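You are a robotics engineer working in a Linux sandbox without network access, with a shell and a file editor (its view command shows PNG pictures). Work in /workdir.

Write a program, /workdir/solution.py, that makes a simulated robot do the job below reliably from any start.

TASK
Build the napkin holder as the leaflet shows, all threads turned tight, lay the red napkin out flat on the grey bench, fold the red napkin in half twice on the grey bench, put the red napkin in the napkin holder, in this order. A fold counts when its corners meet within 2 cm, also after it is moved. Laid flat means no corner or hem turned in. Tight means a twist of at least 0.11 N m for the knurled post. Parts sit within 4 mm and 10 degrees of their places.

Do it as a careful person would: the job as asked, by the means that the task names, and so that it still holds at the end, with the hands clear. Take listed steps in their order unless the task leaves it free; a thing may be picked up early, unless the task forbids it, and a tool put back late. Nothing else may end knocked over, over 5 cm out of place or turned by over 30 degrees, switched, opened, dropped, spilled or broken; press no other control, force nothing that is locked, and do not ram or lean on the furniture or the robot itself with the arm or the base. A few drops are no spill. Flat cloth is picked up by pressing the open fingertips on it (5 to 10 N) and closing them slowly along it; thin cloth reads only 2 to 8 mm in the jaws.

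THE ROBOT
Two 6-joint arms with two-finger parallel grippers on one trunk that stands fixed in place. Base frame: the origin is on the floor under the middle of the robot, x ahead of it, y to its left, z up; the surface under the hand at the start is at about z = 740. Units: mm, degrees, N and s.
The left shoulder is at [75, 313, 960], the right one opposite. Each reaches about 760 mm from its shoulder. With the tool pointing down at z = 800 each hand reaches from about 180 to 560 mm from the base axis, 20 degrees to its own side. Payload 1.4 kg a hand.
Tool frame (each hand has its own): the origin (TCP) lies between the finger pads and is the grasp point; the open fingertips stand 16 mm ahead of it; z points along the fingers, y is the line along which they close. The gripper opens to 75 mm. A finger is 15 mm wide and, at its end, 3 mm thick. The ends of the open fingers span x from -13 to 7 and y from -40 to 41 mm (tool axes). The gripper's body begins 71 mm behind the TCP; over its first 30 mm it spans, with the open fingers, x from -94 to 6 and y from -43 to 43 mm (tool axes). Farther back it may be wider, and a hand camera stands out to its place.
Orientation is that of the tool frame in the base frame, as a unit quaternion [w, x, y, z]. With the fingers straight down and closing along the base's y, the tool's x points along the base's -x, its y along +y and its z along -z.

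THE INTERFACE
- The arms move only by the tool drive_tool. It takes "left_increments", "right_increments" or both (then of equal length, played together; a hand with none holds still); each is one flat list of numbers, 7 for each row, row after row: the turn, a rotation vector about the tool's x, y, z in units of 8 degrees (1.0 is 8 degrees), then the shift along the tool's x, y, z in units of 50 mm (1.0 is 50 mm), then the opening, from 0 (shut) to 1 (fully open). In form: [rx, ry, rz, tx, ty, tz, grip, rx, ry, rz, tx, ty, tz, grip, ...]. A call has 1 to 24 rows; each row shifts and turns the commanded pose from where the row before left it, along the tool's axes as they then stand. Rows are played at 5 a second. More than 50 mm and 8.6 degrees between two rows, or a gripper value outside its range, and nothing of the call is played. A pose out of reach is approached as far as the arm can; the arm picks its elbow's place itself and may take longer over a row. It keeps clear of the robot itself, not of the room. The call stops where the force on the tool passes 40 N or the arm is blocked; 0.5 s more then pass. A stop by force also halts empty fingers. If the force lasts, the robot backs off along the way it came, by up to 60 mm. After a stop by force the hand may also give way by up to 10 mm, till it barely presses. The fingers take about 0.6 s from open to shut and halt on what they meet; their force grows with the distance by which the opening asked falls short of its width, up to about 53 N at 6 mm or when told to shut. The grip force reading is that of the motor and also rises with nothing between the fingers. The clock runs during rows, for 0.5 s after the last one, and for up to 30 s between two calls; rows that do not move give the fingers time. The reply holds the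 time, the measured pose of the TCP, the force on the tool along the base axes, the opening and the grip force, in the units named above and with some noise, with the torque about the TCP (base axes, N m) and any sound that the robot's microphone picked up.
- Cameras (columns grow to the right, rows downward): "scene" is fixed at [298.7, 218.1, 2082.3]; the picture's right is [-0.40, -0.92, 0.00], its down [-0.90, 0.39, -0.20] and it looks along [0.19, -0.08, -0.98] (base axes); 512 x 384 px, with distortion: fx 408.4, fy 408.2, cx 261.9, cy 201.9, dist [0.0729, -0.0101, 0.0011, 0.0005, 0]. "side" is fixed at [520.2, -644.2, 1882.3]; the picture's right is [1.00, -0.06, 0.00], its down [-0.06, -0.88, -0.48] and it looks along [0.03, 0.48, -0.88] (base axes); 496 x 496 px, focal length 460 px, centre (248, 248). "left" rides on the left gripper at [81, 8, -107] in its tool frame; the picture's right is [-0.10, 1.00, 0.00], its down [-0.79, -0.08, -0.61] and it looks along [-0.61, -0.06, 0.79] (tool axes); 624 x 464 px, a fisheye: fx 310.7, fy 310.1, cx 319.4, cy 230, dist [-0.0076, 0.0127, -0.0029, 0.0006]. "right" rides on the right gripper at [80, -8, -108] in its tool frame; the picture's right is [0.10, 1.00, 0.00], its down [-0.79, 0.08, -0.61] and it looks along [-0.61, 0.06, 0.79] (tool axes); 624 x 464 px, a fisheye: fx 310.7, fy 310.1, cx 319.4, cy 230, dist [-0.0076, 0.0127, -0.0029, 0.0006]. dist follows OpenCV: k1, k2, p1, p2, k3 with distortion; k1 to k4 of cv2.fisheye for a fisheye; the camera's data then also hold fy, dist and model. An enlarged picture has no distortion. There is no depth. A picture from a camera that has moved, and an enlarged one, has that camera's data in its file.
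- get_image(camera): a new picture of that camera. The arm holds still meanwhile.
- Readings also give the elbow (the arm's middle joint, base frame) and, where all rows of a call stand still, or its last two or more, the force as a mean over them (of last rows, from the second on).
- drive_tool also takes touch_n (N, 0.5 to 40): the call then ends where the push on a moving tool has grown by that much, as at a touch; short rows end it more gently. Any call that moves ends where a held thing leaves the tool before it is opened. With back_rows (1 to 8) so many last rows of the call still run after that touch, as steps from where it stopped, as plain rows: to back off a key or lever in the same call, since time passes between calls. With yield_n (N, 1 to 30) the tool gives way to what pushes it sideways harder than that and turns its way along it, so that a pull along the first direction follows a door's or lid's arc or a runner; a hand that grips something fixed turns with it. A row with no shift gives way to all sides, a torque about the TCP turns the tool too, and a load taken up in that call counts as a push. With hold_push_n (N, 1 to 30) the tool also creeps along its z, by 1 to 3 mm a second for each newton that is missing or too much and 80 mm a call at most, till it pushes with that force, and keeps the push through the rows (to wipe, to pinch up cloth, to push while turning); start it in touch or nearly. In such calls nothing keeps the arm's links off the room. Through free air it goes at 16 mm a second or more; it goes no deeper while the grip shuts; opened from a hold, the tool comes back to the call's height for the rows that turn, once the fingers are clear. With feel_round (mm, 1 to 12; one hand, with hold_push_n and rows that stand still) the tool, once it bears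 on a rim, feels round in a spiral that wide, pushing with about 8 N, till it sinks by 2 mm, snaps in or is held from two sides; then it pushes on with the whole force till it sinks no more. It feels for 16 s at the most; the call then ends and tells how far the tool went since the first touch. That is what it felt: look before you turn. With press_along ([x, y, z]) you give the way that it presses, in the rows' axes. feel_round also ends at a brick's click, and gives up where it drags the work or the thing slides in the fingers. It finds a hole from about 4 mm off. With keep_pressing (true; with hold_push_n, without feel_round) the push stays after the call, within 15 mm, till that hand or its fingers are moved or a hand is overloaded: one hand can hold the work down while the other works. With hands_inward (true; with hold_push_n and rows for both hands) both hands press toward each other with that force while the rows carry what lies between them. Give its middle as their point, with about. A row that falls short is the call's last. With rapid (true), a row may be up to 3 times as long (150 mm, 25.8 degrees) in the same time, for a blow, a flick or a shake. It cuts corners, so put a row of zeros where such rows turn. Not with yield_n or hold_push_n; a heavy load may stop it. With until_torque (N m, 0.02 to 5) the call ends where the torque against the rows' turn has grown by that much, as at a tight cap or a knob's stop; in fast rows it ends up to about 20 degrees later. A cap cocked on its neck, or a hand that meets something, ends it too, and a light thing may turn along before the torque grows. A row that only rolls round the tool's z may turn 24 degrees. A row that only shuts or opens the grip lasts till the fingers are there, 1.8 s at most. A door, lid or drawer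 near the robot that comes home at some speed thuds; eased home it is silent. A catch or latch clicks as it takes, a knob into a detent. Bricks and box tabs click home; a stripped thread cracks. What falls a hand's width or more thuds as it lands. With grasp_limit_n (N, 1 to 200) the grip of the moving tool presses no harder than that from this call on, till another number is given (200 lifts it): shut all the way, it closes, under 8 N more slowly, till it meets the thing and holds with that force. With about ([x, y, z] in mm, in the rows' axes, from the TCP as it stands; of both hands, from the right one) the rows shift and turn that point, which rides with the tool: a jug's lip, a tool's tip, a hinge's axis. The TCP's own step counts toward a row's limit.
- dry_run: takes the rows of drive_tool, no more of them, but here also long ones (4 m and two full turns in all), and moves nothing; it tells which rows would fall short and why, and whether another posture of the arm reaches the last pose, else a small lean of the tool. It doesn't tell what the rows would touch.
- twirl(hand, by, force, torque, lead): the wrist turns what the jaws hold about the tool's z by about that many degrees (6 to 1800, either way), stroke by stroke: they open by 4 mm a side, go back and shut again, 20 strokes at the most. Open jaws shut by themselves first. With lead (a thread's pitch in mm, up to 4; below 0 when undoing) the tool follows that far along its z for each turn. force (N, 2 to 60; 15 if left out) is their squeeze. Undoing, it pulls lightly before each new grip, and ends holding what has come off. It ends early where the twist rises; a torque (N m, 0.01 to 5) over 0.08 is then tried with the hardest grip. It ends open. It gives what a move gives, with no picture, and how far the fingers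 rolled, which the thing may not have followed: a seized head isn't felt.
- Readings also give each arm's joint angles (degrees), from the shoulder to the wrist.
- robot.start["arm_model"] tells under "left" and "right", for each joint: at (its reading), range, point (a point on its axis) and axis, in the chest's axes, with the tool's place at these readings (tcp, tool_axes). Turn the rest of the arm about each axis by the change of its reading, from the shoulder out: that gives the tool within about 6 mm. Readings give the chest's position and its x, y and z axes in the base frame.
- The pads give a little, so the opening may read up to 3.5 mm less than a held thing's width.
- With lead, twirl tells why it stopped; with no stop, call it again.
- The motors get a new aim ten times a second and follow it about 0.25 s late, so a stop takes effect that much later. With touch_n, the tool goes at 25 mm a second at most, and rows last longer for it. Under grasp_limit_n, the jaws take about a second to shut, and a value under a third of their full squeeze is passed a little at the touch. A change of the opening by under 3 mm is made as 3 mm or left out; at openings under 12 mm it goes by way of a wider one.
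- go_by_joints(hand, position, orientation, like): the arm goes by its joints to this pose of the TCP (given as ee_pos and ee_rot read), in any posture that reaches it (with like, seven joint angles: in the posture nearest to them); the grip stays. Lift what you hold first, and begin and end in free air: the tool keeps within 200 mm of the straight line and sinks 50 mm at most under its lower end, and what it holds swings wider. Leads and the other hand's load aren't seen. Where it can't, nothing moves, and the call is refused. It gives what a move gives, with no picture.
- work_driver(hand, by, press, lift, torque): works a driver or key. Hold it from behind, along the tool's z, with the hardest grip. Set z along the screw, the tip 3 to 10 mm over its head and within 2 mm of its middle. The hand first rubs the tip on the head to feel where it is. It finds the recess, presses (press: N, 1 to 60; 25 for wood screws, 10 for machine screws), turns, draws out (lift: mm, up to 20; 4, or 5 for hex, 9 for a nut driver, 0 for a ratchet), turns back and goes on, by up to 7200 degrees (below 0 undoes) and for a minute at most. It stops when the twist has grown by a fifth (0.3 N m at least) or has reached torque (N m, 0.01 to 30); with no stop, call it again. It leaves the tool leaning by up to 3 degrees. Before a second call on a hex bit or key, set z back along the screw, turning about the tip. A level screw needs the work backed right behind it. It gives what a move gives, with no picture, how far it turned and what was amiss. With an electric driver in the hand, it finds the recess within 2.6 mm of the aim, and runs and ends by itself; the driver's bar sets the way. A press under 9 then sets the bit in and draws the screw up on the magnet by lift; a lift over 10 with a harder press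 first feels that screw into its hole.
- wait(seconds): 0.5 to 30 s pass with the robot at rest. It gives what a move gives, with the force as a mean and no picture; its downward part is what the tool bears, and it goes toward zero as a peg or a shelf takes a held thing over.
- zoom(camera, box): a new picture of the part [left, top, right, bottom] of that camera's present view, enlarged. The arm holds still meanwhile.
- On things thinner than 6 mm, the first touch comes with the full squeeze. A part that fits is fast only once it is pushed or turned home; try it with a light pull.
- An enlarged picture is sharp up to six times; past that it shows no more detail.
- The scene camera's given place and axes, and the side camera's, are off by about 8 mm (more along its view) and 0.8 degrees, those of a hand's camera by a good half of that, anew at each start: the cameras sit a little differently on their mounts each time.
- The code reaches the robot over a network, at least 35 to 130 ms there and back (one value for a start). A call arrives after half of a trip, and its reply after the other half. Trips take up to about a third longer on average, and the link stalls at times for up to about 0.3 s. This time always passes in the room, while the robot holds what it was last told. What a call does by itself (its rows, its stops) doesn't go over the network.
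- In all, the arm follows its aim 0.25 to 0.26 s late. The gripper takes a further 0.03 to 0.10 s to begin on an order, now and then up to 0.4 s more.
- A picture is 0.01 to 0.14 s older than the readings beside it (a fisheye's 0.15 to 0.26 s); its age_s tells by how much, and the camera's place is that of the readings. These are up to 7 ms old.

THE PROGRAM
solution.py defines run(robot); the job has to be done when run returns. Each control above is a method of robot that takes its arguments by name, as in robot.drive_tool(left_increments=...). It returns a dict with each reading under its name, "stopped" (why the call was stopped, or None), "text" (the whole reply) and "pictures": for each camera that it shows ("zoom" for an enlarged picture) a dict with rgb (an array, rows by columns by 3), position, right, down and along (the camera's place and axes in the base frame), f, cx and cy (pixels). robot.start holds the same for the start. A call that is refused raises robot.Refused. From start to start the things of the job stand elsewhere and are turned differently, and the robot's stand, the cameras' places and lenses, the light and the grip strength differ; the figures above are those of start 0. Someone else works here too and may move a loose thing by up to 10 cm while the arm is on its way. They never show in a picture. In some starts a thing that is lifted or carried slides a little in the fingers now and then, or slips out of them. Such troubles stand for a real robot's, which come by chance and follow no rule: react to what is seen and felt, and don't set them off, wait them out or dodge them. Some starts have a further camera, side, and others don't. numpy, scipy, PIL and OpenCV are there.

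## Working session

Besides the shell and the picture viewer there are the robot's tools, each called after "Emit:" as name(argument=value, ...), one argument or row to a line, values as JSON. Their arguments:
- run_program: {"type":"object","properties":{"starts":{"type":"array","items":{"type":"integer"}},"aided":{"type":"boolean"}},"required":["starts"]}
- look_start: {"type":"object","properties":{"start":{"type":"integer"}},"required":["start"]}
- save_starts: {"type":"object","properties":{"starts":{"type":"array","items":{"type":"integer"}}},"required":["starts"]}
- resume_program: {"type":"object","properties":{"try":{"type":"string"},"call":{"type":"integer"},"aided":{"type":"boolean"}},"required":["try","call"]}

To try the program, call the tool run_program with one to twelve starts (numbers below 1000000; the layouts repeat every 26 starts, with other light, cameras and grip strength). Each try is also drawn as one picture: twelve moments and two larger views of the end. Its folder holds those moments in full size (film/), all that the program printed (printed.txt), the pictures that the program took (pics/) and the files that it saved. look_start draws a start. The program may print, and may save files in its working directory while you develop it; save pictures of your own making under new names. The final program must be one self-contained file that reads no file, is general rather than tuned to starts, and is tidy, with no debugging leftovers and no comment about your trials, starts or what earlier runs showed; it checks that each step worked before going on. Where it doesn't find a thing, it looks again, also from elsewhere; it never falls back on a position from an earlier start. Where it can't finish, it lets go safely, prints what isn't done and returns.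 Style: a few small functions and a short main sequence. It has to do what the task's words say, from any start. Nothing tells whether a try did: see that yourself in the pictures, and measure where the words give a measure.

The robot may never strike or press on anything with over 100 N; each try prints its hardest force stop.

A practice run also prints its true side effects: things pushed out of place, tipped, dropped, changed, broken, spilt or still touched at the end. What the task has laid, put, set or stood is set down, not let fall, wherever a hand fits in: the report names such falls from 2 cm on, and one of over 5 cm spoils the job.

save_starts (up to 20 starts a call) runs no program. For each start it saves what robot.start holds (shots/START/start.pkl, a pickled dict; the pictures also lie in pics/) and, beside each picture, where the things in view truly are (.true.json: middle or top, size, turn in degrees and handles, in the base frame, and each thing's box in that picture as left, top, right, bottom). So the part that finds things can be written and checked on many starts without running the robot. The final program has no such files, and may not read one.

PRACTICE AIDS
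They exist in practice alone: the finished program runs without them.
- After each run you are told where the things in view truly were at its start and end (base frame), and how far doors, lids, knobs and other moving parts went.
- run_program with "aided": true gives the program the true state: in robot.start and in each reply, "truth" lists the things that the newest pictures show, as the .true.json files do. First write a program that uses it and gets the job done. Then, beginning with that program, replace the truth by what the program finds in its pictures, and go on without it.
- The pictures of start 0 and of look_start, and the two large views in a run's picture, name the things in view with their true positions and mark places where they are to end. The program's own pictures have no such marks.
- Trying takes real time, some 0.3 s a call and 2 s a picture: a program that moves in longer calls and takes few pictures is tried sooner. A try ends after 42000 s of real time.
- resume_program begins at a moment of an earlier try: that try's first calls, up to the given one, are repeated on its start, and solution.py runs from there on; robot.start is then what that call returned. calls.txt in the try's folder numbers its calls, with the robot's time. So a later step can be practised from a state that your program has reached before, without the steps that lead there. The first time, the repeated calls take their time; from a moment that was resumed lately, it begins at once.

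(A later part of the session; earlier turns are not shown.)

```bash
cd /workdir && grep -n "SLOT_TOP\b.*=\|SOCKET_TOP\b.*=" src/a_zshapes.py | head -3; cat runs/1{67,68,70,71}_start*/log.txt | grep -A5 "push name plate" | grep stands | tr -d '[]' | awk '{m=($4>$7)?$4:$7; printf "%.0f ", m}'; echo; cat > dev/meetb.py <<'E'
import sys,importlib
sys.modules['lib']=importlib.import_module(sys.argv[1])
from replay import *
import io,contextlib,time
np.set_printoptions(precision=1,suppress=True)
src=open('devtail.py').read(); exec(src[src.index('def things'):src.index('class _P')]); exec(src[src.index('def truth_of'):].split('\ndef ')[0])
for run in sys.argv[2:]:
    c=calls(run); txt=open(f'/workdir/runs/{run}/log.txt').read(); segs=re.split(r'\[checkpoint [^\]]*call (\d+)\]',txt); done=0
    for i in range(1,len(segs)-2,2):
        n0,seg,n1=int(segs[i]),segs[i+1],int(segs[i+2])
        if 'meeting' not in seg or done>9: continue
        room=ck(run,n0); giver,taker=room.rig.hands; part=giver.part; R=room.rig.robot=Replay(c,n0); room.rig.loose=0
        if part is None: continue
        for p in room.parts: p.kind={'post':POST,'rail':RAIL}.get(p.kind.name,PLATE)
        tr=[]; lib.trace=lambda s,n: tr.append(n)
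        pl,pr=([n for n in range(n0+1,n1+1) if c[n][0]=='get_image' and c[n][1]['camera']==cam] for cam in ('left','right'))
        if not pr or not pl: continue
        def goto(n): room.rig.update(next(c[m][2] for m in range(n,0,-1) if 'left_ee_pos' in c[m][2])); R.n=n-1; R.truth=c[n][2].get('truth',[])
        goto(max(n for n in pl if n<pr[-1])); check_grasp(room,giver); goto(pr[-1]); giver.part=None; was=part.middle; measure(room,part,taker.picture(),6,1.5); done+=1
        old=seg[seg.index('meeting'):]
        print(run[9:],n0,' '.join(re.findall(r't\d+ [a-z ]+ ([\d.]+ a\d)',old)),(re.findall(r'err \[.*\]',old) or [''])[0],'|',' '.join(t[-7:] for t in tr),truth_of(room,part),part.kind.name,round(norm(part.middle-was)),flush=True)
E
cd dev; (timeout 200 ../py meetb.py lib 171_start102 171_start86 168_start75 > /tmp/s1.txt 2>&1 &) ; timeout 200 ../py meetb.py lib 171_start123 171_start124 171_start95 168_start69 > /tmp/s2.txt 2>&1; sleep 3; cat /tmp/s1.txt /tmp/s2.txt | cut -c1-135
```

```text
20:SOCKET_X, SOCKET_Y, SOCKET_TOP = 131.0, 81.0, 25.0
22:SLOT_Y, SLOT_TOP = -130.5, 25.0
0 1 0 1 -0 0 2 0 2 1 3 0 1 1 2 0 4 1 -0 1 1 2 1 1 0 2 1 1 0 1 1 1 5 1 0 
       None
102 115 0.88 a0 0.18 a2  | 0.88 a0 0.95 a2 err [-7.3 -5.   3.4] tilt 45/44 post 16
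       None
102 122 0.88 a0 0.23 a2  | 0.88 a0 0.86 a2 err [-7.3 -7.2  4.9] tilt 45/44 post 18
       None
102 171 0.99 a0 0.23 a2  | 0.99 a0 0.93 a2 err [-8.  -4.7  3.8] tilt 37/38 post 16
       None
102 177 0.94 a0 0.08 a2  | 0.94 a0 0.87 a2 err [-6.8 -3.6  1.4] tilt 33/36 post 17
       None
102 191 0.93 a0 0.12 a2  | 0.92 a0 0.89 a2 err [-7.8 -3.9  2.1] tilt 34/36 post 17
       None
102 236 0.81 a0 0.26 a2  | 0.81 a0 0.83 a2 err [-8.4 -2.5  5. ] tilt 64/64 post 18
       None
102 243 0.98 a0 0.11 a2  | 0.98 a0 0.80 a2 err [-9.  -2.5  0.3] tilt 48/52 post 18
       None
102 258 0.90 a0 0.36 a7  | 0.90 a0 0.66 a7 err [-4.1 -3.7 -2. ] tilt 18/21 post 16
       None
102 307 0.92 a0 0.20 a2  | 0.92 a0 0.86 a2 err [-7.8 -3.7  3.7] tilt 19/19 post 15
       None
102 314 0.95 a0 0.64 a7 err [-3.8 -1.3 -2.4] | 0.95 a0 0.85 a2 err [-7.6 -2.2  2. ] tilt 47/48 post 16
       None
86 124 0.94 a0 0.68 a7 err [ 1.2 -6.3  1.5] | 0.94 a0 0.80 a0 err [ 1.  -6.4  2. ] tilt 62/62 post 8
       None
86 193 0.95 a0 0.86 a0 err [-2.7 -1.4  3.1] | 0.95 a0 0.90 a0 err [-2.8 -1.4  3. ] tilt 60/59 post 2
       None
86 295 0.88 a0 0.83 a0 err [-3.9 -4.2  0.6] | 0.88 a0 0.96 a0 err [-3.9 -4.2  0.7] tilt 31/30 post 5
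       None
86 431 0.99 a0 0.97 a0 err [-1.8 -1.7 -2.7] | 0.99 a0 0.97 a0 err [-1.8 -2.7 -2.8] tilt 25/25 rail 9
       None
86 497 0.97 a0 0.93 a0 err [-1.4 -1.1  1.3] | 0.97 a0 0.92 a0 err [-1.3 -1.2  1.2] tilt 21/20 rail 2
       None
86 629 0.97 a0 0.97 a0 err [3.3 0.4 1.3] | 0.97 a0 0.97 a0 err [3.3 0.4 1.3] tilt 33/32 rail 5
       None
86 698 0.58 a7 0.59 a7 0.62 a7  | 0.58 a7 0.61 a7 0.76 a7 err [-2.4 -4.4  2.8] tilt 14/12 name plate 9
       None
86 705 0.97 a0 0.77 a7 err [  0.4 -11.5  -3.7] | 0.97 a0 0.92 a2 err [-5.9 -1.3 -1.6] tilt 1/3 name plate 13
       None
86 1164 1.00 a0 0.84 a1 err [-0.8 -0.5  1.2] | 1.00 a0 0.81 a1 err [ 2.6  0.7 -1.4] tilt 42/42 name plate 6
       None
75 95 0.77 a7 0.74 a7 err [-2.6 -0.3 -0.2] | 0.77 a7 0.76 a7 err [-3.3 -1.2  1.7] tilt 35/35 post 5
       None
75 211 0.93 a0 0.61 a7  | 0.93 a0 0.90 a0 err [-4.3 -4.5  2.3] tilt 44/45 post 11
       None
75 218 0.89 a0 0.59 a7  | 0.88 a0 0.86 a2 err [-6.2 -3.   4.7] tilt 29/30 post 12
       None
75 234 0.91 a0 0.76 a7 err [ 0.2  3.5 -6. ] | 0.92 a0 0.74 a7 err [-2.8  2.4 -1.9] tilt 31/32 post 8
       None
75 357 0.98 a0 0.92 a0 err [-5.9 -0.9  0.2] | 0.98 a0 0.93 a0 err [-5.9 -0.9  0.2] tilt 6/7 rail 11
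       None
75 425 0.96 a0 0.92 a0 err [-4.6 -0.2 -1.1] | 0.96 a0 0.91 a0 err [-4.6 -0.3 -1.1] tilt 13/11 rail 4
       None
75 517 1.00 a0 0.77 a7 err [ 3.6 -2.4  1.7] | 1.00 a0 0.87 a2 err [-4.5  0.3 -0.5] tilt 42/42 name plate 10
       None
123 84 0.93 a0 0.79 a7 err [ 0.8  0.5 -3.4] | 0.93 a0 0.86 a0 err [ 0.8 -1.2  2.5] tilt 33/33 post 3
       None
123 235 0.90 a0 0.85 a0 err [-4.5  1.7  1.7] | 0.90 a0 0.97 a0 err [-4.5  1.8  1.3] tilt 35/34 post 9
       None
123 253 0.92 a0 0.91 a0 err [0.  1.9 0.9] | 0.92 a0 0.91 a0 err [-0.   1.8  1.1] tilt 50/49 post 6
       None
123 308 0.81 a0 0.26 a2  | 0.81 a0 0.73 a7 err [0.2 4.7 2.1] tilt 48/41 post 9
       None
123 314 0.82 a0 0.72 a7 err [0.  3.2 2.1] | 0.81 a0 0.73 a7 err [0.  3.5 2.1] tilt 48/42 post 8
       None
123 483 0.87 a0 0.93 a0 err [-2.   2.1  1.6] | 0.87 a0 0.94 a0 err [-2.   2.1  1.6] tilt 19/19 rail 4
123 661 0.78 a7 0.67 a7 err [37.1 19.7  8.9] | 0.86 a0 0.40 a7 err [ 35.6 -13.3  12. ] tilt 31/46 rail 0
       None
123 730 0.98 a0 0.95 a0 err [ 2.6 -0.6  0.4] | 0.98 a0 0.94 a0 err [ 2.7 -0.6  0.4] tilt 51/51 rail 4
       None
123 796 0.92 a0 0.99 a0 err [-0.9 -0.7 -3.9] | 0.92 a0 0.67 a7 err [-1.3 -2.   0.6] tilt 26/24 name plate 4
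       None
124 121 0.92 a0 0.77 a7 err [ 0.1 -4.7  3.5] | 0.92 a0 0.99 a0 err [ 0.  -4.6  3.9] tilt 43/44 post 6
       None
124 239 0.89 a0 0.91 a0 err [ 1.1 -2.4  1.9] | 0.89 a0 0.97 a0 err [ 0.9 -2.6  2.4] tilt 41/42 post 4
       None
124 432 1.00 a0 0.92 a0 err [-0.7 -0.9  1. ] | 0.97 a0 0.86 a0 err [-1.  -0.5  0.3] tilt 16/15 rail 3
       None
124 524 1.00 a0 1.00 a0 err [ 2.4  1.7 -3.7] | 1.00 a0 0.98 a0 err [ 2.1  1.7 -3. ] tilt 30/29 rail 5
124 616 1.00 a0 0.53 a7  | 1.00 a0 0.48 a7 err [-3.7 -0.1  1. ] tilt 41/41 name plate 0
124 622 1.00 a0 0.64 a7 err [-2.8 -1.7  4.4] | 1.00 a0 0.59 a7 err [-2.  -1.1  0.8] tilt 33/34 name plate 0
       None
95 103 0.97 a0 0.87 a0 err [-2.  -3.5  1.5] | 0.97 a0 0.97 a0 err [-1.8 -3.6  1.7] tilt 45/44 post 4
       None
95 215 0.79 a7 0.76 a7 err [ 1.7 -1.7  3.3] | 0.74 a7 0.97 a0 err [ 1.  -1.6  1.1] tilt 62/61 post 8
       None
95 233 0.80 a5 0.86 a0 err [ 0.9 -1.9  3.5] | 0.77 a7 0.93 a0 err [ 0.9 -2.4  1. ] tilt 44/44 post 8
       None
95 255 0.80 a3 0.69 a7 err [ 1.2 -1.8  4. ] | 0.79 a7 0.69 a7 err [ 1.3 -1.9  4.1] tilt 50/44 post 8
       None
95 401 0.97 a0 0.97 a0 err [-0.1 -1.5  0.8] | 0.97 a0 0.97 a0 err [-0.1 -1.5  0.8] tilt 35/34 rail 7
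       None
95 526 0.93 a0 0.94 a0 err [-0.2 -5.1 -0.8] | 0.93 a0 0.92 a0 err [-0.2 -5.1 -0.8] tilt 26/26 rail 6
       None
95 594 0.74 a7 0.89 a1 err [-0.3 -3.9 -1.4] | 0.74 a7 0.63 a7 err [-1.  -5.4  1.7] tilt 16/16 name plate 3
       None
69 105 0.89 a0 0.87 a0 err [ 1.1 -4.   2.8] | 0.89 a0 0.93 a0 err [ 1.1 -4.1  3. ] tilt 47/47 post 3
       None
69 214 0.94 a0 0.80 a7 err [ 1.4 -2.5  2. ] | 0.94 a0 0.92 a0 err [ 1.4 -2.4  1.9] tilt 51/50 post 5
69 357 0.91 a0 0.60 a7  | 0.92 a0 0.61 a7 err [ 2.1 -5.   2.1] tilt 31/24 rail 0
       None
69 418 0.97 a0 0.98 a0 err [-0.3 -2.8  0.4] | 0.97 a0 0.98 a0 err [-0.3 -2.8  0.5] tilt 22/21 rail 3
```

```bash
cd /workdir/dev && grep -n "^def trace" -A22 devtail.py | head -40; for x in "123 796" "95 594" "124 616" "124 622" "86 698"; do set -- $x; grep "call $2\]" -A6 ../runs/171_start$1/log.txt | grep "name plate [01]" | tr '\n' ' '; echo; done
```

```text
92:def trace(sights, name):
93-    sights = sights if isinstance(sights, list) else [sights]
94-    for v in {id(s.view): s.view for s in sights}.values():
95-        im = v.rgb.copy()
96-        for s in sights:
97-            if s.view is not v: continue
98-            for u in v.pixels(s.contour(4.0)[0]): cv2.circle(im, tuple(int(a * 16) for a in u), 14, (255, 0, 255), -1, cv2.LINE_AA, 4)
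99-            if len(s.rays):
100-                for u, o in zip(v.pixels(s.rays), np.abs(s.misses()) < 2.5 * s.noise): cv2.circle(im, tuple(int(a * 16) for a in u), 14, (0, 255, 0) if o else (255, 0, 0), -1, cv2.LINE_AA, 4)
101-        cv2.putText(im, f'{_tn[0]} {name}', (4, v.size[1] - 8), 0, 0.7, (255, 255, 0), 2)
102-        cv2.imwrite(f't{_tn[0]:03d}.jpg', im[..., ::-1]); print(f'   t{_tn[0]} {name}'); _tn[0] += 1
103-def truth_of(room, part):
104-    name = {'post': 'knurled post', 'rail': 'wire rail'}.get(part.kind.name, part.kind.name)
105-    c = [t for t in things(room.rig, name) if 'centre' in t]
106-    if not c: return 'no truth'
107-    t = min(c, key=lambda t: norm(t['centre'] - part.middle))
108-    return f"err {part.middle - t['centre'] - getattr(room, 'off', 0)} tilt {np.degrees(np.arccos(part.pose[2, 2])):.0f}/{t['tilt']}"
109-def truth_at(room, part, seat):
110-    name = {'post': 'knurled post', 'rail': 'wire rail'}.get(part.kind.name, part.kind.name)
111-    c = [t for t in things(room.rig, name) if 'centre' in t]; H = [t for t in things(room.rig, 'napkin holder') if 'centre' in t]
112-    if not c or not H: return 'no truth'
113-    t = min(c, key=lambda t: norm(t['centre'] - part.middle)); H = flat_pose(*H[0]['centre'][:2], H[0]['yaw'])
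114-    S = min(H @ part.seat @ part.kind.turns, key=lambda s: apart(s, seat)[1])
   t152 name plate 0.92 a0    t153 name plate 0.99 a0    t154 name plate 0.89 a0 
   t106 name plate 0.74 a7    t107 name plate 0.89 a1    t108 name plate 1.00 a0 
   t105 name plate 1.00 a0    t106 name plate 0.53 a7 
   t109 name plate 1.00 a0    t110 name plate 1.00 a0    t111 name plate 0.64 a7 
   t127 name plate 0.58 a7    t128 name plate 0.59 a7    t129 name plate 0.62 a7 
```

```bash
cd /workdir/dev && ../py - <<'E'
import cv2,numpy as np
ims=[cv2.resize(cv2.imread(f'/workdir/runs/171_start{s}/t{n:03d}.jpg'),(400,400)) for s,n in ((123,153),(95,107),(124,106),(124,111))]
cv2.imwrite('/workdir/a.png',np.hstack(ims))
E
grep -n "def gripper" -A16 ../src/a_zshapes.py
```

```text
11:def gripper(width, look=None):
12-    """The hand as its own camera sees it."""
13-    fingers = [Solid((part + [0, width / 2, 0]) * [1, s, 1], look) for s in (1, -1) for part in (FINGER_TIP, FINGER_ROOT)]
14-    return fingers + [Solid(box((-60, 10), (-width / 2 - 32, width / 2 + 32), (-100, -52)))]
15-
16-
17-BENCH_SIZE = np.array([790.0, 1190.0])
18-HOLDER_HALF, HOLDER_TOP = 142.0, 12.0
19-BOARD_HALF, BOARD_TOP = np.array([75.0, 150.0]), 9.0
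20-SOCKET_X, SOCKET_Y, SOCKET_TOP = 131.0, 81.0, 25.0
21-STUD_X, STUD_Y, STUD_TOP = 60.0, 131.0, 22.0
22-SLOT_Y, SLOT_TOP = -130.5, 25.0
23-
24-HOLDER = ([Solid(box((-HOLDER_HALF, HOLDER_HALF), (-HOLDER_HALF, HOLDER_HALF), (4, HOLDER_TOP)), "wood", hides=False),
25-           Solid(box((-40, 40), (SLOT_Y - 6.5, SLOT_Y + 6.5), (HOLDER_TOP, SLOT_TOP)), "dark")]
26-          + [Solid(rod((x, y, HOLDER_TOP), (x, y, SOCKET_TOP), 8, 8))
27-             for x in (-SOCKET_X, SOCKET_X) for y in (-SOCKET_Y, SOCKET_Y)])
```

View /workdir/a.png

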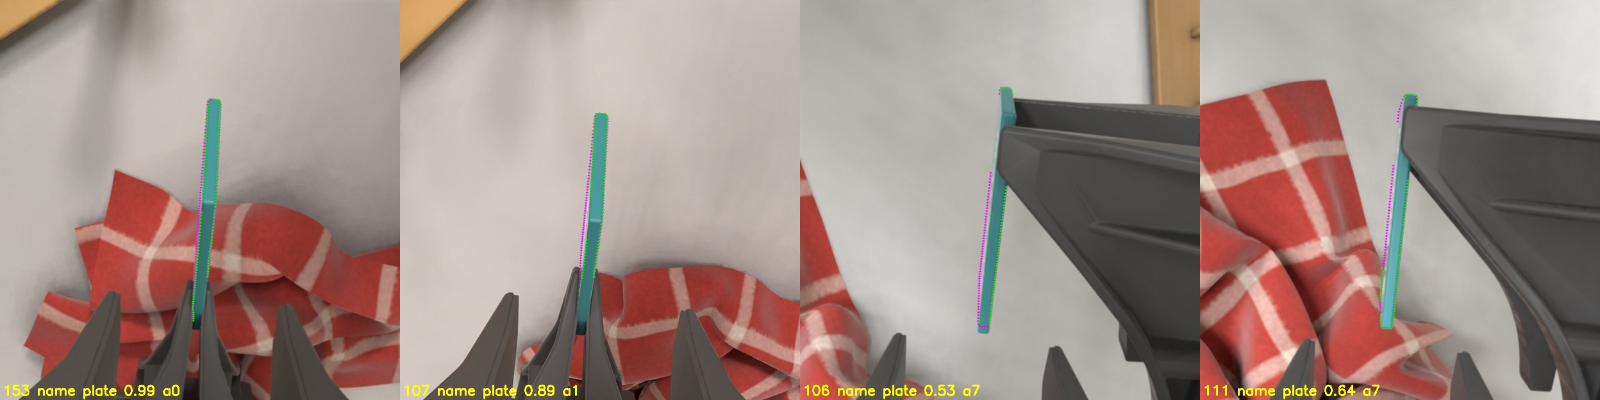

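```bash
cd /workdir && ./py - <<'E'
from sub import sub
sub('f_assemble.py','measure(room, part, taker.picture(), 6, 1.5):','measure(room, part, taker.picture(), 6, 1.5, least=0.45 if part.kind is PLATE else 0.62):')
sub('f_assemble.py','return norm(off[:, :2]).max() < 6','return norm(off[:, :2]).max() < 6 and off[:, 2].max() < 8.5')
E
python3 build.py tests/hooks.py tests/full0.py tests/asm3.py; cd dev; grep -n "not where it was" -A6 ../runs/168_start69/log.txt | head -12 | cut -c1-100; cat > piv.py <<'E'
from replay import *
np.set_printoptions(precision=1,suppress=True)
src=open('devtail.py').read(); exec(src[src.index('def things'):src.index('class _P')]); exec(src[src.index('def truth_of'):].split('\ndef ')[0])
for run in sys.argv[1:]:
    txt=open(f'/workdir/runs/{run}/log.txt').read(); n0=int(re.search(r'call (\d+)\]',txt[txt.index('a rail is not where it was'):])[1])
    c=calls(run); room=ck(run,n0); R=room.rig.robot=Replay(c,n0); room.rig.loose=0
    for p in room.parts: p.kind={'post':POST,'rail':RAIL}.get(p.kind.name,PLATE)
    part=next(p for p in room.parts if not p.fast); lib.trace=lambda s,n: print('  ',n)
    print([(n,c[n][0],c[n][1].get('camera')) for n in range(n0+1,n0+22) if c[n][0] in('zoom','get_image')])
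    zs=[n for n in range(n0+1,n0+30) if c[n][0]=='zoom']; n=zs[2]
    R.n=n-2; R.truth=c[n][2]['truth']; part.pose=pivoted(room,part); print(truth_of(room,part),heading(part.pose[:3,0]),[(t['centre'],t['yaw'],t['tilt']) for t in things(room.rig,'wire rail')])
    R.n=n-2; print(measure(room, part, room.rig.overview(), (4, 4, 1), (2, 2, 3)))
E
../py piv.py 171_start76 168_start69
```

```text
164:STORY [a rail is not where it was]
165:Trying again: a rail is not where it was.
166-[checkpoint fit a rail: call 477]
167-   t87 1.00
168-   t88 0.07
169-   t89 0.69
170-   t90 0.07
171-   t91 rail 0.00 a2
--
298:drag [a rail does not come up as i] [the right hand does not see ] [a rail is not where it was] 
299-
[(412, 'get_image', 'scene'), (413, 'zoom', 'scene'), (414, 'zoom', 'scene'), (415, 'get_image', 'scene'), (416, 'get_image', 'scene'), (417, 'zoom', 'scene'), (418, 'get_image', 'scene'), (419, 'zoom', 'scene'), (420, 'get_image', 'scene'), (421, 'zoom', 'scene'), (422, 'zoom', 'scene'), (423, 'get_image', 'scene'), (424, 'zoom', 'scene'), (425, 'zoom', 'scene'), (426, 'get_image', 'scene'), (427, 'zoom', 'scene'), (428, 'zoom', 'scene'), (429, 'zoom', 'scene'), (430, 'get_image', 'scene')]
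err [2.6 3.4 0.5] tilt 0/0 -82.31158356556449 [([524.0, 521.0, 778.0], -74.0, 0), ([541.0, 464.0, 778.0], -82.0, 0)]
   rail 0.92 a0
       None
True
[(480, 'get_image', 'scene'), (481, 'zoom', 'scene'), (482, 'zoom', 'scene'), (485, 'get_image', 'scene'), (486, 'zoom', 'scene'), (487, 'zoom', 'scene'), (490, 'get_image', 'scene'), (491, 'get_image', 'scene'), (492, 'zoom', 'scene'), (493, 'get_image', 'scene'), (494, 'zoom', 'scene'), (495, 'get_image', 'scene'), (496, 'zoom', 'scene'), (497, 'get_image', 'scene'), (498, 'zoom', 'scene')]
err [-86.3 768.1  -3.5] tilt 0/0 -145.29358550155982 [([-158.0, 641.0, 3.0], 102.0, 90), ([557.0, -197.0, 782.0], -167.0, 0)]
   rail 0.00 a2
False
```

```bash
cd /workdir && for f in runs/17[01]_start*/log.txt; do grep -B6 "STORY \[a rail does not come up" $f | grep "t[0-9]* \|pick" | tail -3 | tr '\n' ' ' | sed "s|^|${f:5:12}|" | sed 's/  */ /g' | grep . ; done; echo; cat runs/17[01]_start*/log.txt | grep -A2 "pick left" | grep -A1 "rail [01]" | grep board | awk '{print $3}' | sort | tr '\n' ' '
```

```text
170_start60/ t48 rail 0.87 a0 t49 board 0.44 STORY [a rail does not come up as i] 
170_start69/ t98 rail 0.04 a2 [556 stopped] stopped in row 1 (left hand): the held thing left the tool; the commanded pose is now the measured one STORY [a rail does not come up as i] 
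171_start123 t78 rail 0.80 a1 t79 board 0.44 STORY [a rail does not come up as i] 
171_start124 t74 rail 0.87 a0 t75 board 0.49 STORY [a rail does not come up as i] 
171_start76/ t52 rail 0.76 a7 t53 board 0.58 STORY [a rail does not come up as i] 
171_start86/ t62 rail 0.72 a7 t63 board 0.45 STORY [a rail does not come up as i] 
171_start95/ t82 rail 0.77 a7 t83 board 0.14 STORY [a rail does not come up as i] 

0.14 0.44 0.44 0.45 0.49 0.58 0.88 0.89 0.89 0.90 0.90 0.91 0.92 0.92 0.93 0.93 0.93 0.94 0.94 0.95 0.95 0.95 0.95 0.95 0.95 0.95 0.96 0.96 0.96 0.96 0.96 0.97 0.97 0.97 0.98 0.99 0.99 0.99 0.99 0.99 1.00 1.00 1.00 1.00 1.00 
```

```bash
cd /workdir && ./py - <<'E'
from sub import sub
sub('f_assemble.py','def persist(room, what, step, recover, most=10):','def persist(room, what, step, recover, most=14):')
sub('tests/hooks.py','TWISTED = (54, 90, 101, 105, 123, 124, 86)','TWISTED = (54, 90, 123, 104, 109, 111)')
sub('tests/asm3.py','CAP = 2100','CAP = 1740')
E
python3 build.py tests/hooks.py tests/full0.py tests/asm3.py
```

```text
(no output)
```

Emit:
run_program(
  starts=[102,105,86,90,128,123,104,109,111,113,119,100],
  aided=true,
)

```text
start 102: the program ran to its end; ended at 877 s after 637 calls; force stops 0; side effects: none; picture: runs/172_start102/film.png
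truly, at the start (base frame, mm): napkin holder middle [486.0, -257.0, 752.0], turned -97.0 degrees; name plate middle [358.0, 464.0, 769.0], turned -79.0 degrees; wire rail middle [531.0, 533.0, 778.0], turned -79.0 degrees; knurled post middle [359.0, 379.0, 757.0], turned -148.0 degrees; wire rail middle [544.0, 464.0, 778.0], turned -79.0 degrees; knurled post middle [506.0, 401.0, 755.0], turned 0.0 degrees; red napkin middle [453.0, 189.0, 762.0], its own corners [[496.0, 220.0, 740.0], [535.0, 120.0, 741.0], [419.0, 118.0, 746.0], [359.0, 324.0, 741.0]], 22% lying open; grey bench top [648.0, 80.0, 740.0], turned -90.0 degrees; napkin holder top [486.0, -257.0, 752.0], turned -97.0 degrees; rail board middle [483.0, 488.0, 755.0], turned -79.0 degrees
truly, at the end (base frame, mm): napkin holder middle [376.0, -351.0, 752.0], turned -94.0 degrees; name plate middle [246.0, -342.0, 772.0], turned -94.0 degrees; wire rail middle [385.0, -221.0, 782.0], turned -94.0 degrees; knurled post middle [501.0, -420.0, 780.0], turned -44.0 degrees; wire rail middle [367.0, -481.0, 781.0], turned -94.0 degrees; knurled post middle [510.0, -300.0, 780.0], turned -141.0 degrees; red napkin middle [454.0, 192.0, 760.0], its own corners [[496.0, 220.0, 740.0], [535.0, 120.0, 741.0], [403.0, 144.0, 766.0], [357.0, 325.0, 741.0]], 23% lying open; grey bench top [648.0, 80.0, 740.0], turned -90.0 degrees; napkin holder top [376.0, -351.0, 752.0], turned -94.0 degrees; rail board middle [478.0, 483.0, 755.0], turned -81.0 degrees
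drag BUILT19 Z772,782,780,781,780 END | 19min

start 105: the program ran to its end; ended at 845 s after 575 calls; force stops 0; side effects: none; picture: runs/172_start105/film.png
truly, at the start (base frame, mm): napkin holder middle [490.0, -264.0, 752.0], turned 151.0 degrees; name plate middle [290.0, 413.0, 769.0], turned -98.0 degrees; wire rail middle [476.0, 424.0, 778.0], turned -98.0 degrees; knurled post middle [364.0, 348.0, 760.0], turned -4.0 degrees; wire rail middle [467.0, 354.0, 778.0], turned -98.0 degrees; knurled post middle [311.0, 574.0, 751.0], turned -22.0 degrees; red napkin middle [478.0, 102.0, 761.0], its own corners [[535.0, 163.0, 741.0], [587.0, 61.0, 757.0], [469.0, 2.0, 741.0], [337.0, 195.0, 741.0]], 28% lying open; grey bench top [598.0, 30.0, 740.0], turned -90.0 degrees; napkin holder top [490.0, -264.0, 752.0], turned 151.0 degrees; rail board middle [417.0, 396.0, 755.0], turned -98.0 degrees
truly, at the end (base frame, mm): napkin holder middle [524.0, -352.0, 752.0], turned 130.0 degrees; name plate middle [624.0, -269.0, 772.0], turned -51.0 degrees; wire rail middle [607.0, -452.0, 782.0], turned -50.0 degrees; knurled post middle [463.0, -481.0, 780.0], turned -73.0 degrees; wire rail middle [441.0, -252.0, 782.0], turned 130.0 degrees; knurled post middle [386.0, -389.0, 780.0], turned -3.0 degrees; red napkin middle [479.0, 93.0, 759.0], its own corners [[526.0, 155.0, 741.0], [563.0, 10.0, 745.0], [464.0, -1.0, 741.0], [337.0, 195.0, 741.0]], 29% lying open; grey bench top [598.0, 30.0, 740.0], turned -90.0 degrees; napkin holder top [524.0, -352.0, 752.0], turned 130.0 degrees; rail board middle [420.0, 384.0, 755.0], turned -92.0 degrees
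drag BUILT18 Z772,782,780,782,780 END | 18min

start 86: the program ran to its end; ended at 846 s after 627 calls; force stops 0; side effects: none; picture: runs/172_start86/film.png
truly, at the start (base frame, mm): napkin holder middle [523.0, -342.0, 752.0], turned 75.0 degrees; name plate middle [291.0, 477.0, 769.0], turned -104.0 degrees; wire rail middle [477.0, 466.0, 778.0], turned -104.0 degrees; knurled post middle [356.0, 544.0, 756.0], turned 10.0 degrees; wire rail middle [460.0, 398.0, 778.0], turned -104.0 degrees; knurled post middle [406.0, 316.0, 751.0], turned 87.0 degrees; red napkin middle [411.0, 100.0, 759.0], its own corners [[458.0, 125.0, 741.0], [488.0, 13.0, 741.0], [351.0, 32.0, 741.0], [333.0, 243.0, 741.0]], 23% lying open; grey bench top [598.0, 30.0, 740.0], turned -90.0 degrees; napkin holder top [523.0, -342.0, 752.0], turned 75.0 degrees; rail board middle [415.0, 446.0, 755.0], turned -104.0 degrees
truly, at the end (base frame, mm): napkin holder middle [482.0, -312.0, 752.0], turned 62.0 degrees; name plate middle [597.0, -372.0, 772.0], turned 62.0 degrees; wire rail middle [421.0, -427.0, 782.0], turned -118.0 degrees; knurled post middle [394.0, -198.0, 780.0], turned -55.0 degrees; wire rail middle [542.0, -197.0, 782.0], turned 62.0 degrees; knurled post middle [339.0, -305.0, 780.0], turned 17.0 degrees; red napkin middle [411.0, 100.0, 759.0], its own corners [[458.0, 125.0, 741.0], [488.0, 13.0, 741.0], [351.0, 32.0, 741.0], [333.0, 243.0, 741.0]], 23% lying open; grey bench top [598.0, 30.0, 740.0], turned -90.0 degrees; napkin holder top [482.0, -312.0, 752.0], turned 62.0 degrees; rail board middle [417.0, 438.0, 755.0], turned -106.0 degrees
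drag [the left hand missed a post] [a rail does not come up as i] [a rail does not come up as i] BUILT18 Z772,782,780,782,780 END | 18min

start 90: the program ran to its end; ended at 840 s after 586 calls; force stops 1, the hardest at 40 N; side effects: none; picture: runs/172_start90/film.png
truly, at the start (base frame, mm): napkin holder middle [445.0, -282.0, 752.0], turned 172.0 degrees; name plate middle [314.0, 375.0, 769.0], turned -80.0 degrees; wire rail middle [488.0, 443.0, 778.0], turned -80.0 degrees; knurled post middle [474.0, 325.0, 757.0], turned -40.0 degrees; wire rail middle [501.0, 374.0, 778.0], turned -80.0 degrees; knurled post middle [360.0, 364.0, 760.0], turned -10.0 degrees; red napkin middle [422.0, 35.0, 756.0], its own corners [[463.0, 67.0, 741.0], [518.0, -34.0, 741.0], [389.0, -40.0, 741.0], [320.0, 163.0, 741.0]], 34% lying open; grey bench top [598.0, -20.0, 740.0], turned -90.0 degrees; napkin holder top [445.0, -282.0, 752.0], turned 172.0 degrees; rail board middle [440.0, 399.0, 755.0], turned -80.0 degrees
truly, at the end (base frame, mm): napkin holder middle [408.0, -304.0, 752.0], turned 172.0 degrees; name plate middle [426.0, -175.0, 772.0], turned -8.0 degrees; wire rail middle [537.0, -323.0, 782.0], turned 172.0 degrees; knurled post middle [449.0, -442.0, 780.0], turned -133.0 degrees; wire rail middle [280.0, -286.0, 781.0], turned -8.0 degrees; knurled post middle [331.0, -425.0, 780.0], turned 177.0 degrees; red napkin middle [422.0, 35.0, 756.0], its own corners [[463.0, 67.0, 741.0], [518.0, -34.0, 741.0], [389.0, -40.0, 741.0], [320.0, 163.0, 741.0]], 34% lying open; grey bench top [598.0, -20.0, 740.0], turned -90.0 degrees; napkin holder top [408.0, -304.0, 752.0], turned 172.0 degrees; rail board middle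 [438.0, 399.0, 755.0], turned -79.0 degrees
drag BUILT16 Z772,782,780,781,780 drag TWIST-pop Z772,782,780,781,780 loose0 Z772,782,780,781,780 END | 17min

start 128: the program ran to its end; ended at 995 s after 707 calls; force stops 0; side effects: none; picture: runs/172_start128/film.png
truly, at the start (base frame, mm): napkin holder middle [486.0, -257.0, 752.0], turned -97.0 degrees; name plate middle [358.0, 464.0, 769.0], turned -79.0 degrees; wire rail middle [531.0, 533.0, 778.0], turned -79.0 degrees; knurled post middle [359.0, 379.0, 757.0], turned -148.0 degrees; wire rail middle [544.0, 464.0, 778.0], turned -79.0 degrees; knurled post middle [506.0, 401.0, 755.0], turned 0.0 degrees; red napkin middle [453.0, 189.0, 762.0], its own corners [[496.0, 220.0, 740.0], [535.0, 120.0, 741.0], [419.0, 118.0, 746.0], [359.0, 324.0, 741.0]], 22% lying open; grey bench top [648.0, 80.0, 740.0], turned -90.0 degrees; napkin holder top [486.0, -257.0, 752.0], turned -97.0 degrees; rail board middle [483.0, 488.0, 755.0], turned -79.0 degrees
truly, at the end (base frame, mm): napkin holder middle [401.0, -357.0, 752.0], turned -99.0 degrees; name plate middle [273.0, -337.0, 772.0], turned -99.0 degrees; wire rail middle [421.0, -229.0, 782.0], turned -99.0 degrees; knurled post middle [521.0, -436.0, 780.0], turned -39.0 degrees; wire rail middle [382.0, -486.0, 782.0], turned -99.0 degrees; knurled post middle [539.0, -317.0, 780.0], turned -177.0 degrees; red napkin middle [453.0, 195.0, 759.0], its own corners [[496.0, 220.0, 741.0], [536.0, 120.0, 741.0], [393.0, 179.0, 775.0], [356.0, 326.0, 741.0]], 23% lying open; grey bench top [648.0, 80.0, 740.0], turned -90.0 degrees; napkin holder top [401.0, -357.0, 752.0], turned -99.0 degrees; rail board middle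 [478.0, 483.0, 755.0], turned -80.0 degrees
drag drag BUILT20 Z772,782,780,782,780 END | 20min

start 123: the program ran to its end; ended at 1016 s after 663 calls; force stops 0; side effects: none; picture: runs/172_start123/film.png
truly, at the start (base frame, mm): napkin holder middle [399.0, -265.0, 752.0], turned 2.0 degrees; name plate middle [217.0, 411.0, 769.0], turned -84.0 degrees; wire rail middle [395.0, 465.0, 778.0], turned -84.0 degrees; knurled post middle [298.0, 352.0, 760.0], turned -40.0 degrees; wire rail middle [403.0, 395.0, 778.0], turned -84.0 degrees; knurled post middle [180.0, 363.0, 751.0], turned 176.0 degrees; red napkin middle [383.0, 66.0, 758.0], its own corners [[417.0, 91.0, 741.0], [483.0, 8.0, 751.0], [388.0, -43.0, 741.0], [258.0, 171.0, 741.0]], 26% lying open; grey bench top [548.0, 30.0, 740.0], turned -90.0 degrees; napkin holder top [399.0, -265.0, 752.0], turned 2.0 degrees; rail board middle [344.0, 424.0, 755.0], turned -84.0 degrees
truly, at the end (base frame, mm): napkin holder middle [371.0, -248.0, 752.0], turned 10.0 degrees; name plate middle [394.0, -376.0, 772.0], turned 10.0 degrees; wire rail middle [243.0, -271.0, 782.0], turned -170.0 degrees; knurled post middle [289.0, -131.0, 780.0], turned 48.0 degrees; wire rail middle [499.0, -225.0, 782.0], turned 10.0 degrees; knurled post middle [407.0, -109.0, 780.0], turned 111.0 degrees; red napkin middle [383.0, 66.0, 758.0], its own corners [[417.0, 91.0, 741.0], [483.0, 8.0, 751.0], [388.0, -43.0, 741.0], [258.0, 171.0, 741.0]], 26% lying open; grey bench top [548.0, 30.0, 740.0], turned -90.0 degrees; napkin holder top [371.0, -248.0, 752.0], turned 10.0 degrees; rail board middle [349.0, 417.0, 755.0], turned -80.0 degrees
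[no hand can get at a post] [no hand can get at a post] [no hand can get at a post] [no hand can get at a post] [no free way for the left han] BUILT20 Z772,782,780,782,780 drag [the right hand is blocked] drag TWIST-pop Z772,781,780,782,780 loose0 Z772,782,780,782,780 END | 22min

start 104: the program ran to its end; ended at 1411 s after 1263 calls; force stops 0; side effects: nh plate is still touched; picture: runs/172_start104/film.png
truly, at the start (base frame, mm): napkin holder middle [537.0, -248.0, 752.0], turned -5.0 degrees; name plate middle [352.0, 384.0, 769.0], turned -74.0 degrees; wire rail middle [519.0, 466.0, 778.0], turned -74.0 degrees; knurled post middle [588.0, 343.0, 751.0], turned -77.0 degrees; wire rail middle [538.0, 399.0, 778.0], turned -74.0 degrees; knurled post middle [347.0, 472.0, 757.0], turned 119.0 degrees; red napkin middle [464.0, 161.0, 760.0], its own corners [[499.0, 186.0, 740.0], [564.0, 106.0, 744.0], [428.0, 88.0, 741.0], [367.0, 278.0, 741.0]], 23% lying open; grey bench top [648.0, 80.0, 740.0], turned -90.0 degrees; napkin holder top [537.0, -248.0, 752.0], turned -5.0 degrees; rail board middle [476.0, 418.0, 755.0], turned -74.0 degrees
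truly, at the end (base frame, mm): napkin holder middle [439.0, -300.0, 752.0], turned 2.0 degrees; name plate middle [455.0, -429.0, 823.0], turned 0.0 degrees; wire rail middle [309.0, -304.0, 782.0], turned 2.0 degrees; knurled post middle [375.0, -172.0, 780.0], turned 78.0 degrees; wire rail middle [569.0, -295.0, 782.0], turned -178.0 degrees; knurled post middle [495.0, -168.0, 780.0], turned 46.0 degrees; red napkin middle [464.0, 161.0, 760.0], its own corners [[499.0, 186.0, 740.0], [564.0, 106.0, 744.0], [428.0, 88.0, 741.0], [367.0, 278.0, 741.0]], 23% lying open; grey bench top [648.0, 80.0, 740.0], turned -90.0 degrees; napkin holder top [439.0, -300.0, 752.0], turned 2.0 degrees; leaflet middle [855.0, -233.0, 873.0], turned -104.0 degrees
drag [a rail does not snap in] [a name plate does not go int] [a name plate does not go int] [a name plate does not go int] [a name plate does not go int] STOPPED END | 30min

start 109: the program ran to its end; ended at 908 s after 681 calls; force stops 0; side effects: none; picture: runs/172_start109/film.png
truly, at the start (base frame, mm): napkin holder middle [574.0, -336.0, 752.0], turned 9.0 degrees; name plate middle [350.0, 416.0, 769.0], turned -91.0 degrees; wire rail middle [534.0, 447.0, 778.0], turned -91.0 degrees; knurled post middle [640.0, 336.0, 757.0], turned -41.0 degrees; wire rail middle [533.0, 377.0, 778.0], turned -91.0 degrees; knurled post middle [488.0, 532.0, 751.0], turned -94.0 degrees; red napkin middle [533.0, 66.0, 758.0], its own corners [[567.0, 91.0, 741.0], [633.0, 8.0, 751.0], [538.0, -43.0, 741.0], [408.0, 171.0, 741.0]], 26% lying open; grey bench top [698.0, 30.0, 740.0], turned -90.0 degrees; napkin holder top [574.0, -336.0, 752.0], turned 9.0 degrees; rail board middle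 [478.0, 413.0, 755.0], turned -91.0 degrees
truly, at the end (base frame, mm): napkin holder middle [482.0, -355.0, 752.0], turned 11.0 degrees; name plate middle [507.0, -483.0, 772.0], turned 12.0 degrees; wire rail middle [355.0, -381.0, 781.0], turned 11.0 degrees; knurled post middle [516.0, -216.0, 780.0], turned 32.0 degrees; wire rail middle [610.0, -330.0, 783.0], turned 11.0 degrees; knurled post middle [398.0, -240.0, 780.0], turned -102.0 degrees; red napkin middle [533.0, 66.0, 758.0], its own corners [[567.0, 91.0, 741.0], [633.0, 8.0, 751.0], [538.0, -43.0, 741.0], [408.0, 171.0, 741.0]], 26% lying open; grey bench top [698.0, 30.0, 740.0], turned -90.0 degrees; napkin holder top [482.0, -355.0, 752.0], turned 11.0 degrees; rail board middle [472.0, 409.0, 755.0], turned -92.0 degrees
drag BUILT18 Z772,781,780,782,780 drag TWIST Z772,781,780,782,780 loose0 Z772,781,780,783,780 END | 19min

start 111: the program ran to its end; ended at 914 s after 635 calls; force stops 0; side effects: none; picture: runs/172_start111/film.png
truly, at the start (base frame, mm): napkin holder middle [378.0, -262.0, 752.0], turned -8.0 degrees; name plate middle [306.0, 424.0, 769.0], turned -99.0 degrees; wire rail middle [492.0, 428.0, 778.0], turned -99.0 degrees; knurled post middle [431.0, 280.0, 751.0], turned 63.0 degrees; wire rail middle [480.0, 359.0, 778.0], turned -99.0 degrees; knurled post middle [402.0, 241.0, 751.0], turned -81.0 degrees; red napkin middle [360.0, 31.0, 759.0], its own corners [[412.0, 88.0, 740.0], [462.0, -13.0, 747.0], [355.0, -49.0, 741.0], [248.0, 133.0, 741.0]], 26% lying open; grey bench top [548.0, 30.0, 740.0], turned -90.0 degrees; napkin holder top [378.0, -262.0, 752.0], turned -8.0 degrees; rail board middle [432.0, 402.0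, 755.0], turned -99.0 degrees
truly, at the end (base frame, mm): napkin holder middle [352.0, -293.0, 752.0], turned -5.0 degrees; name plate middle [340.0, -422.0, 772.0], turned -5.0 degrees; wire rail middle [222.0, -281.0, 781.0], turned -5.0 degrees; knurled post middle [424.0, -169.0, 780.0], turned -76.0 degrees; wire rail middle [482.0, -304.0, 782.0], turned 175.0 degrees; knurled post middle [304.0, -158.0, 780.0], turned 98.0 degrees; red napkin middle [360.0, 31.0, 759.0], its own corners [[412.0, 88.0, 740.0], [462.0, -13.0, 747.0], [355.0, -49.0, 741.0], [248.0, 133.0, 741.0]], 26% lying open; grey bench top [548.0, 30.0, 740.0], turned -90.0 degrees; napkin holder top [352.0, -293.0, 752.0], turned -5.0 degrees; rail board middle [433.0, 399.0, 755.0], turned -98.0 degrees
drag BUILT18 Z772,782,780,782,780 drag TWIST-pop Z772,781,780,782,780 loose0 Z772,781,780,782,780 END | 19min

start 113: the program ran to its end; ended at 780 s after 553 calls; force stops 0; side effects: none; picture: runs/172_start113/film.png
truly, at the start (base frame, mm): napkin holder middle [418.0, -387.0, 752.0], turned 17.0 degrees; name plate middle [310.0, 366.0, 769.0], turned -106.0 degrees; wire rail middle [496.0, 350.0, 778.0], turned -106.0 degrees; knurled post middle [395.0, 349.0, 760.0], turned 24.0 degrees; wire rail middle [477.0, 283.0, 778.0], turned -106.0 degrees; knurled post middle [515.0, 385.0, 758.0], turned 97.0 degrees; red napkin middle [368.0, 50.0, 757.0], its own corners [[406.0, 94.0, 740.0], [479.0, 15.0, 749.0], [350.0, -19.0, 741.0], [227.0, 154.0, 742.0]], 30% lying open; grey bench top [548.0, -20.0, 740.0], turned -90.0 degrees; napkin holder top [418.0, -387.0, 752.0], turned 17.0 degrees; rail board middle [433.0, 331.0, 755.0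], turned -106.0 degrees
truly, at the end (base frame, mm): napkin holder middle [417.0, -384.0, 752.0], turned 18.0 degrees; name plate middle [456.0, -508.0, 772.0], turned 18.0 degrees; wire rail middle [293.0, -424.0, 782.0], turned -162.0 degrees; knurled post middle [320.0, -279.0, 780.0], turned 146.0 degrees; wire rail middle [541.0, -345.0, 782.0], turned 18.0 degrees; knurled post middle [434.0, -242.0, 780.0], turned 12.0 degrees; red napkin middle [368.0, 50.0, 757.0], its own corners [[406.0, 94.0, 740.0], [479.0, 15.0, 749.0], [350.0, -19.0, 741.0], [227.0, 154.0, 742.0]], 30% lying open; grey bench top [548.0, -20.0, 740.0], turned -90.0 degrees; napkin holder top [417.0, -384.0, 752.0], turned 18.0 degrees; rail board middle [429.0, 330.0, 755.0], turned -107.0 degrees
[the left hand missed a post] [the left hand missed a post] BUILT18 Z772,782,780,782,780 END | 18min

start 119: the program ran to its end; ended at 1023 s after 870 calls; force stops 0; side effects: none; picture: runs/172_start119/film.png
truly, at the start (base frame, mm): napkin holder middle [527.0, -359.0, 752.0], turned 10.0 degrees; name plate middle [333.0, 286.0, 769.0], turned -87.0 degrees; wire rail middle [514.0, 330.0, 778.0], turned -87.0 degrees; knurled post middle [370.0, 302.0, 760.0], turned -138.0 degrees; wire rail middle [517.0, 260.0, 778.0], turned -87.0 degrees; knurled post middle [531.0, 365.0, 760.0], turned 108.0 degrees; red napkin middle [469.0, 54.0, 759.0], its own corners [[535.0, 93.0, 744.0], [538.0, -31.0, 751.0], [440.0, -50.0, 741.0], [378.0, 185.0, 741.0]], 27% lying open; grey bench top [648.0, -70.0, 740.0], turned -90.0 degrees; napkin holder top [527.0, -359.0, 752.0], turned 10.0 degrees; rail board middle [461.0, 292.0, 755.0], turned -87.0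 degrees
truly, at the end (base frame, mm): napkin holder middle [466.0, -396.0, 752.0], turned 4.0 degrees; name plate middle [474.0, -525.0, 772.0], turned -176.0 degrees; wire rail middle [336.0, -404.0, 782.0], turned 4.0 degrees; knurled post middle [517.0, -262.0, 780.0], turned -152.0 degrees; wire rail middle [595.0, -387.0, 781.0], turned 4.0 degrees; knurled post middle [397.0, -270.0, 780.0], turned -103.0 degrees; red napkin middle [469.0, 54.0, 759.0], its own corners [[535.0, 93.0, 744.0], [538.0, -31.0, 751.0], [440.0, -50.0, 741.0], [378.0, 185.0, 741.0]], 27% lying open; grey bench top [648.0, -70.0, 740.0], turned -90.0 degrees; napkin holder top [466.0, -396.0, 752.0], turned 4.0 degrees; rail board middle [456.0, 291.0, 755.0], turned -86.0 degrees
drag [a rail has shifted in the ri] BUILT21 Z772,782,780,781,780 END | 21min

start 100: the program ran to its end; ended at 771 s after 658 calls; force stops 0; side effects: nh post0 on the floor; picture: runs/172_start100/film.png
truly, at the start (base frame, mm): napkin holder middle [478.0, -291.0, 752.0], turned -147.0 degrees; name plate middle [372.0, 369.0, 769.0], turned -83.0 degrees; wire rail middle [550.0, 426.0, 778.0], turned -83.0 degrees; knurled post middle [367.0, 436.0, 760.0], turned -142.0 degrees; wire rail middle [558.0, 356.0, 778.0], turned -83.0 degrees; knurled post middle [434.0, 427.0, 760.0], turned 92.0 degrees; red napkin middle [513.0, 63.0, 757.0], its own corners [[544.0, 105.0, 741.0], [617.0, 36.0, 755.0], [494.0, -29.0, 741.0], [369.0, 146.0, 741.0]], 30% lying open; grey bench top [648.0, 30.0, 740.0], turned -90.0 degrees; napkin holder top [478.0, -291.0, 752.0], turned -147.0 degrees; rail board middle [500.0, 384.0, 755.0], turned -83.0 degrees
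truly, at the end (base frame, mm): napkin holder middle [402.0, -370.0, 752.0], turned 180.0 degrees; name plate middle [372.0, 369.0, 769.0], turned -83.0 degrees; wire rail middle [550.0, 426.0, 778.0], turned -83.0 degrees; knurled post middle [756.0, -643.0, 11.0], turned 49.0 degrees; wire rail middle [558.0, 356.0, 778.0], turned -83.0 degrees; knurled post middle [434.0, 427.0, 760.0], turned 92.0 degrees; red napkin middle [513.0, 63.0, 757.0], its own corners [[544.0, 105.0, 741.0], [617.0, 36.0, 755.0], [494.0, -29.0, 741.0], [369.0, 146.0, 741.0]], 30% lying open; grey bench top [648.0, 30.0, 740.0], turned -90.0 degrees; napkin holder top [402.0, -370.0, 752.0], turned 180.0 degrees; rail board middle [499.0, 384.0, 755.0], turned -83.0 degrees
drag [the right hand does not see ] [a post has shifted in the ri] [a post came off its stud] [a post is nowhere to be seen] [a post is nowhere to be seen] [a post is nowhere to be seen] [a post is nowhere to be seen] [a post is nowhere to be seen] [a post is nowhere to be seen] [a post is nowhere to be seen] [a post is nowhere to be seen] [a post is nowhere to be seen] END | 19min
```

```bash
cd /workdir; ls; wc -l src/*.py; ls runs | tail -15
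```

```text
a.png
b.png
build.py
cache
ck.txt
dev
dog.sh
hot.sh
old
pics
py
runs
shots
solution.py
src
src_bak_0110
src_bak_0250
src_bak_0505
src_bak_0830
src_bak_1130
src_bak_1340
src_bak_2000
src_bak_2015
src_bak_2210
src_bak_lap
st.sh
start0
tests
   241 src/a_geometry.py
   170 src/a_vision.py
    65 src/a_zshapes.py
   205 src/b_robot.py
   210 src/c_plan.py
   206 src/d_survey.py
   361 src/e_parts.py
   705 src/f_assemble.py
   181 src/g_cloth.py
   419 src/h_handling.py
   405 src/i_napkin.py
  3168 total
171_start86
171_start90
171_start95
172_start100
172_start102
172_start104
172_start105
172_start109
172_start111
172_start113
172_start119
172_start123
172_start128
172_start86
172_start90
```

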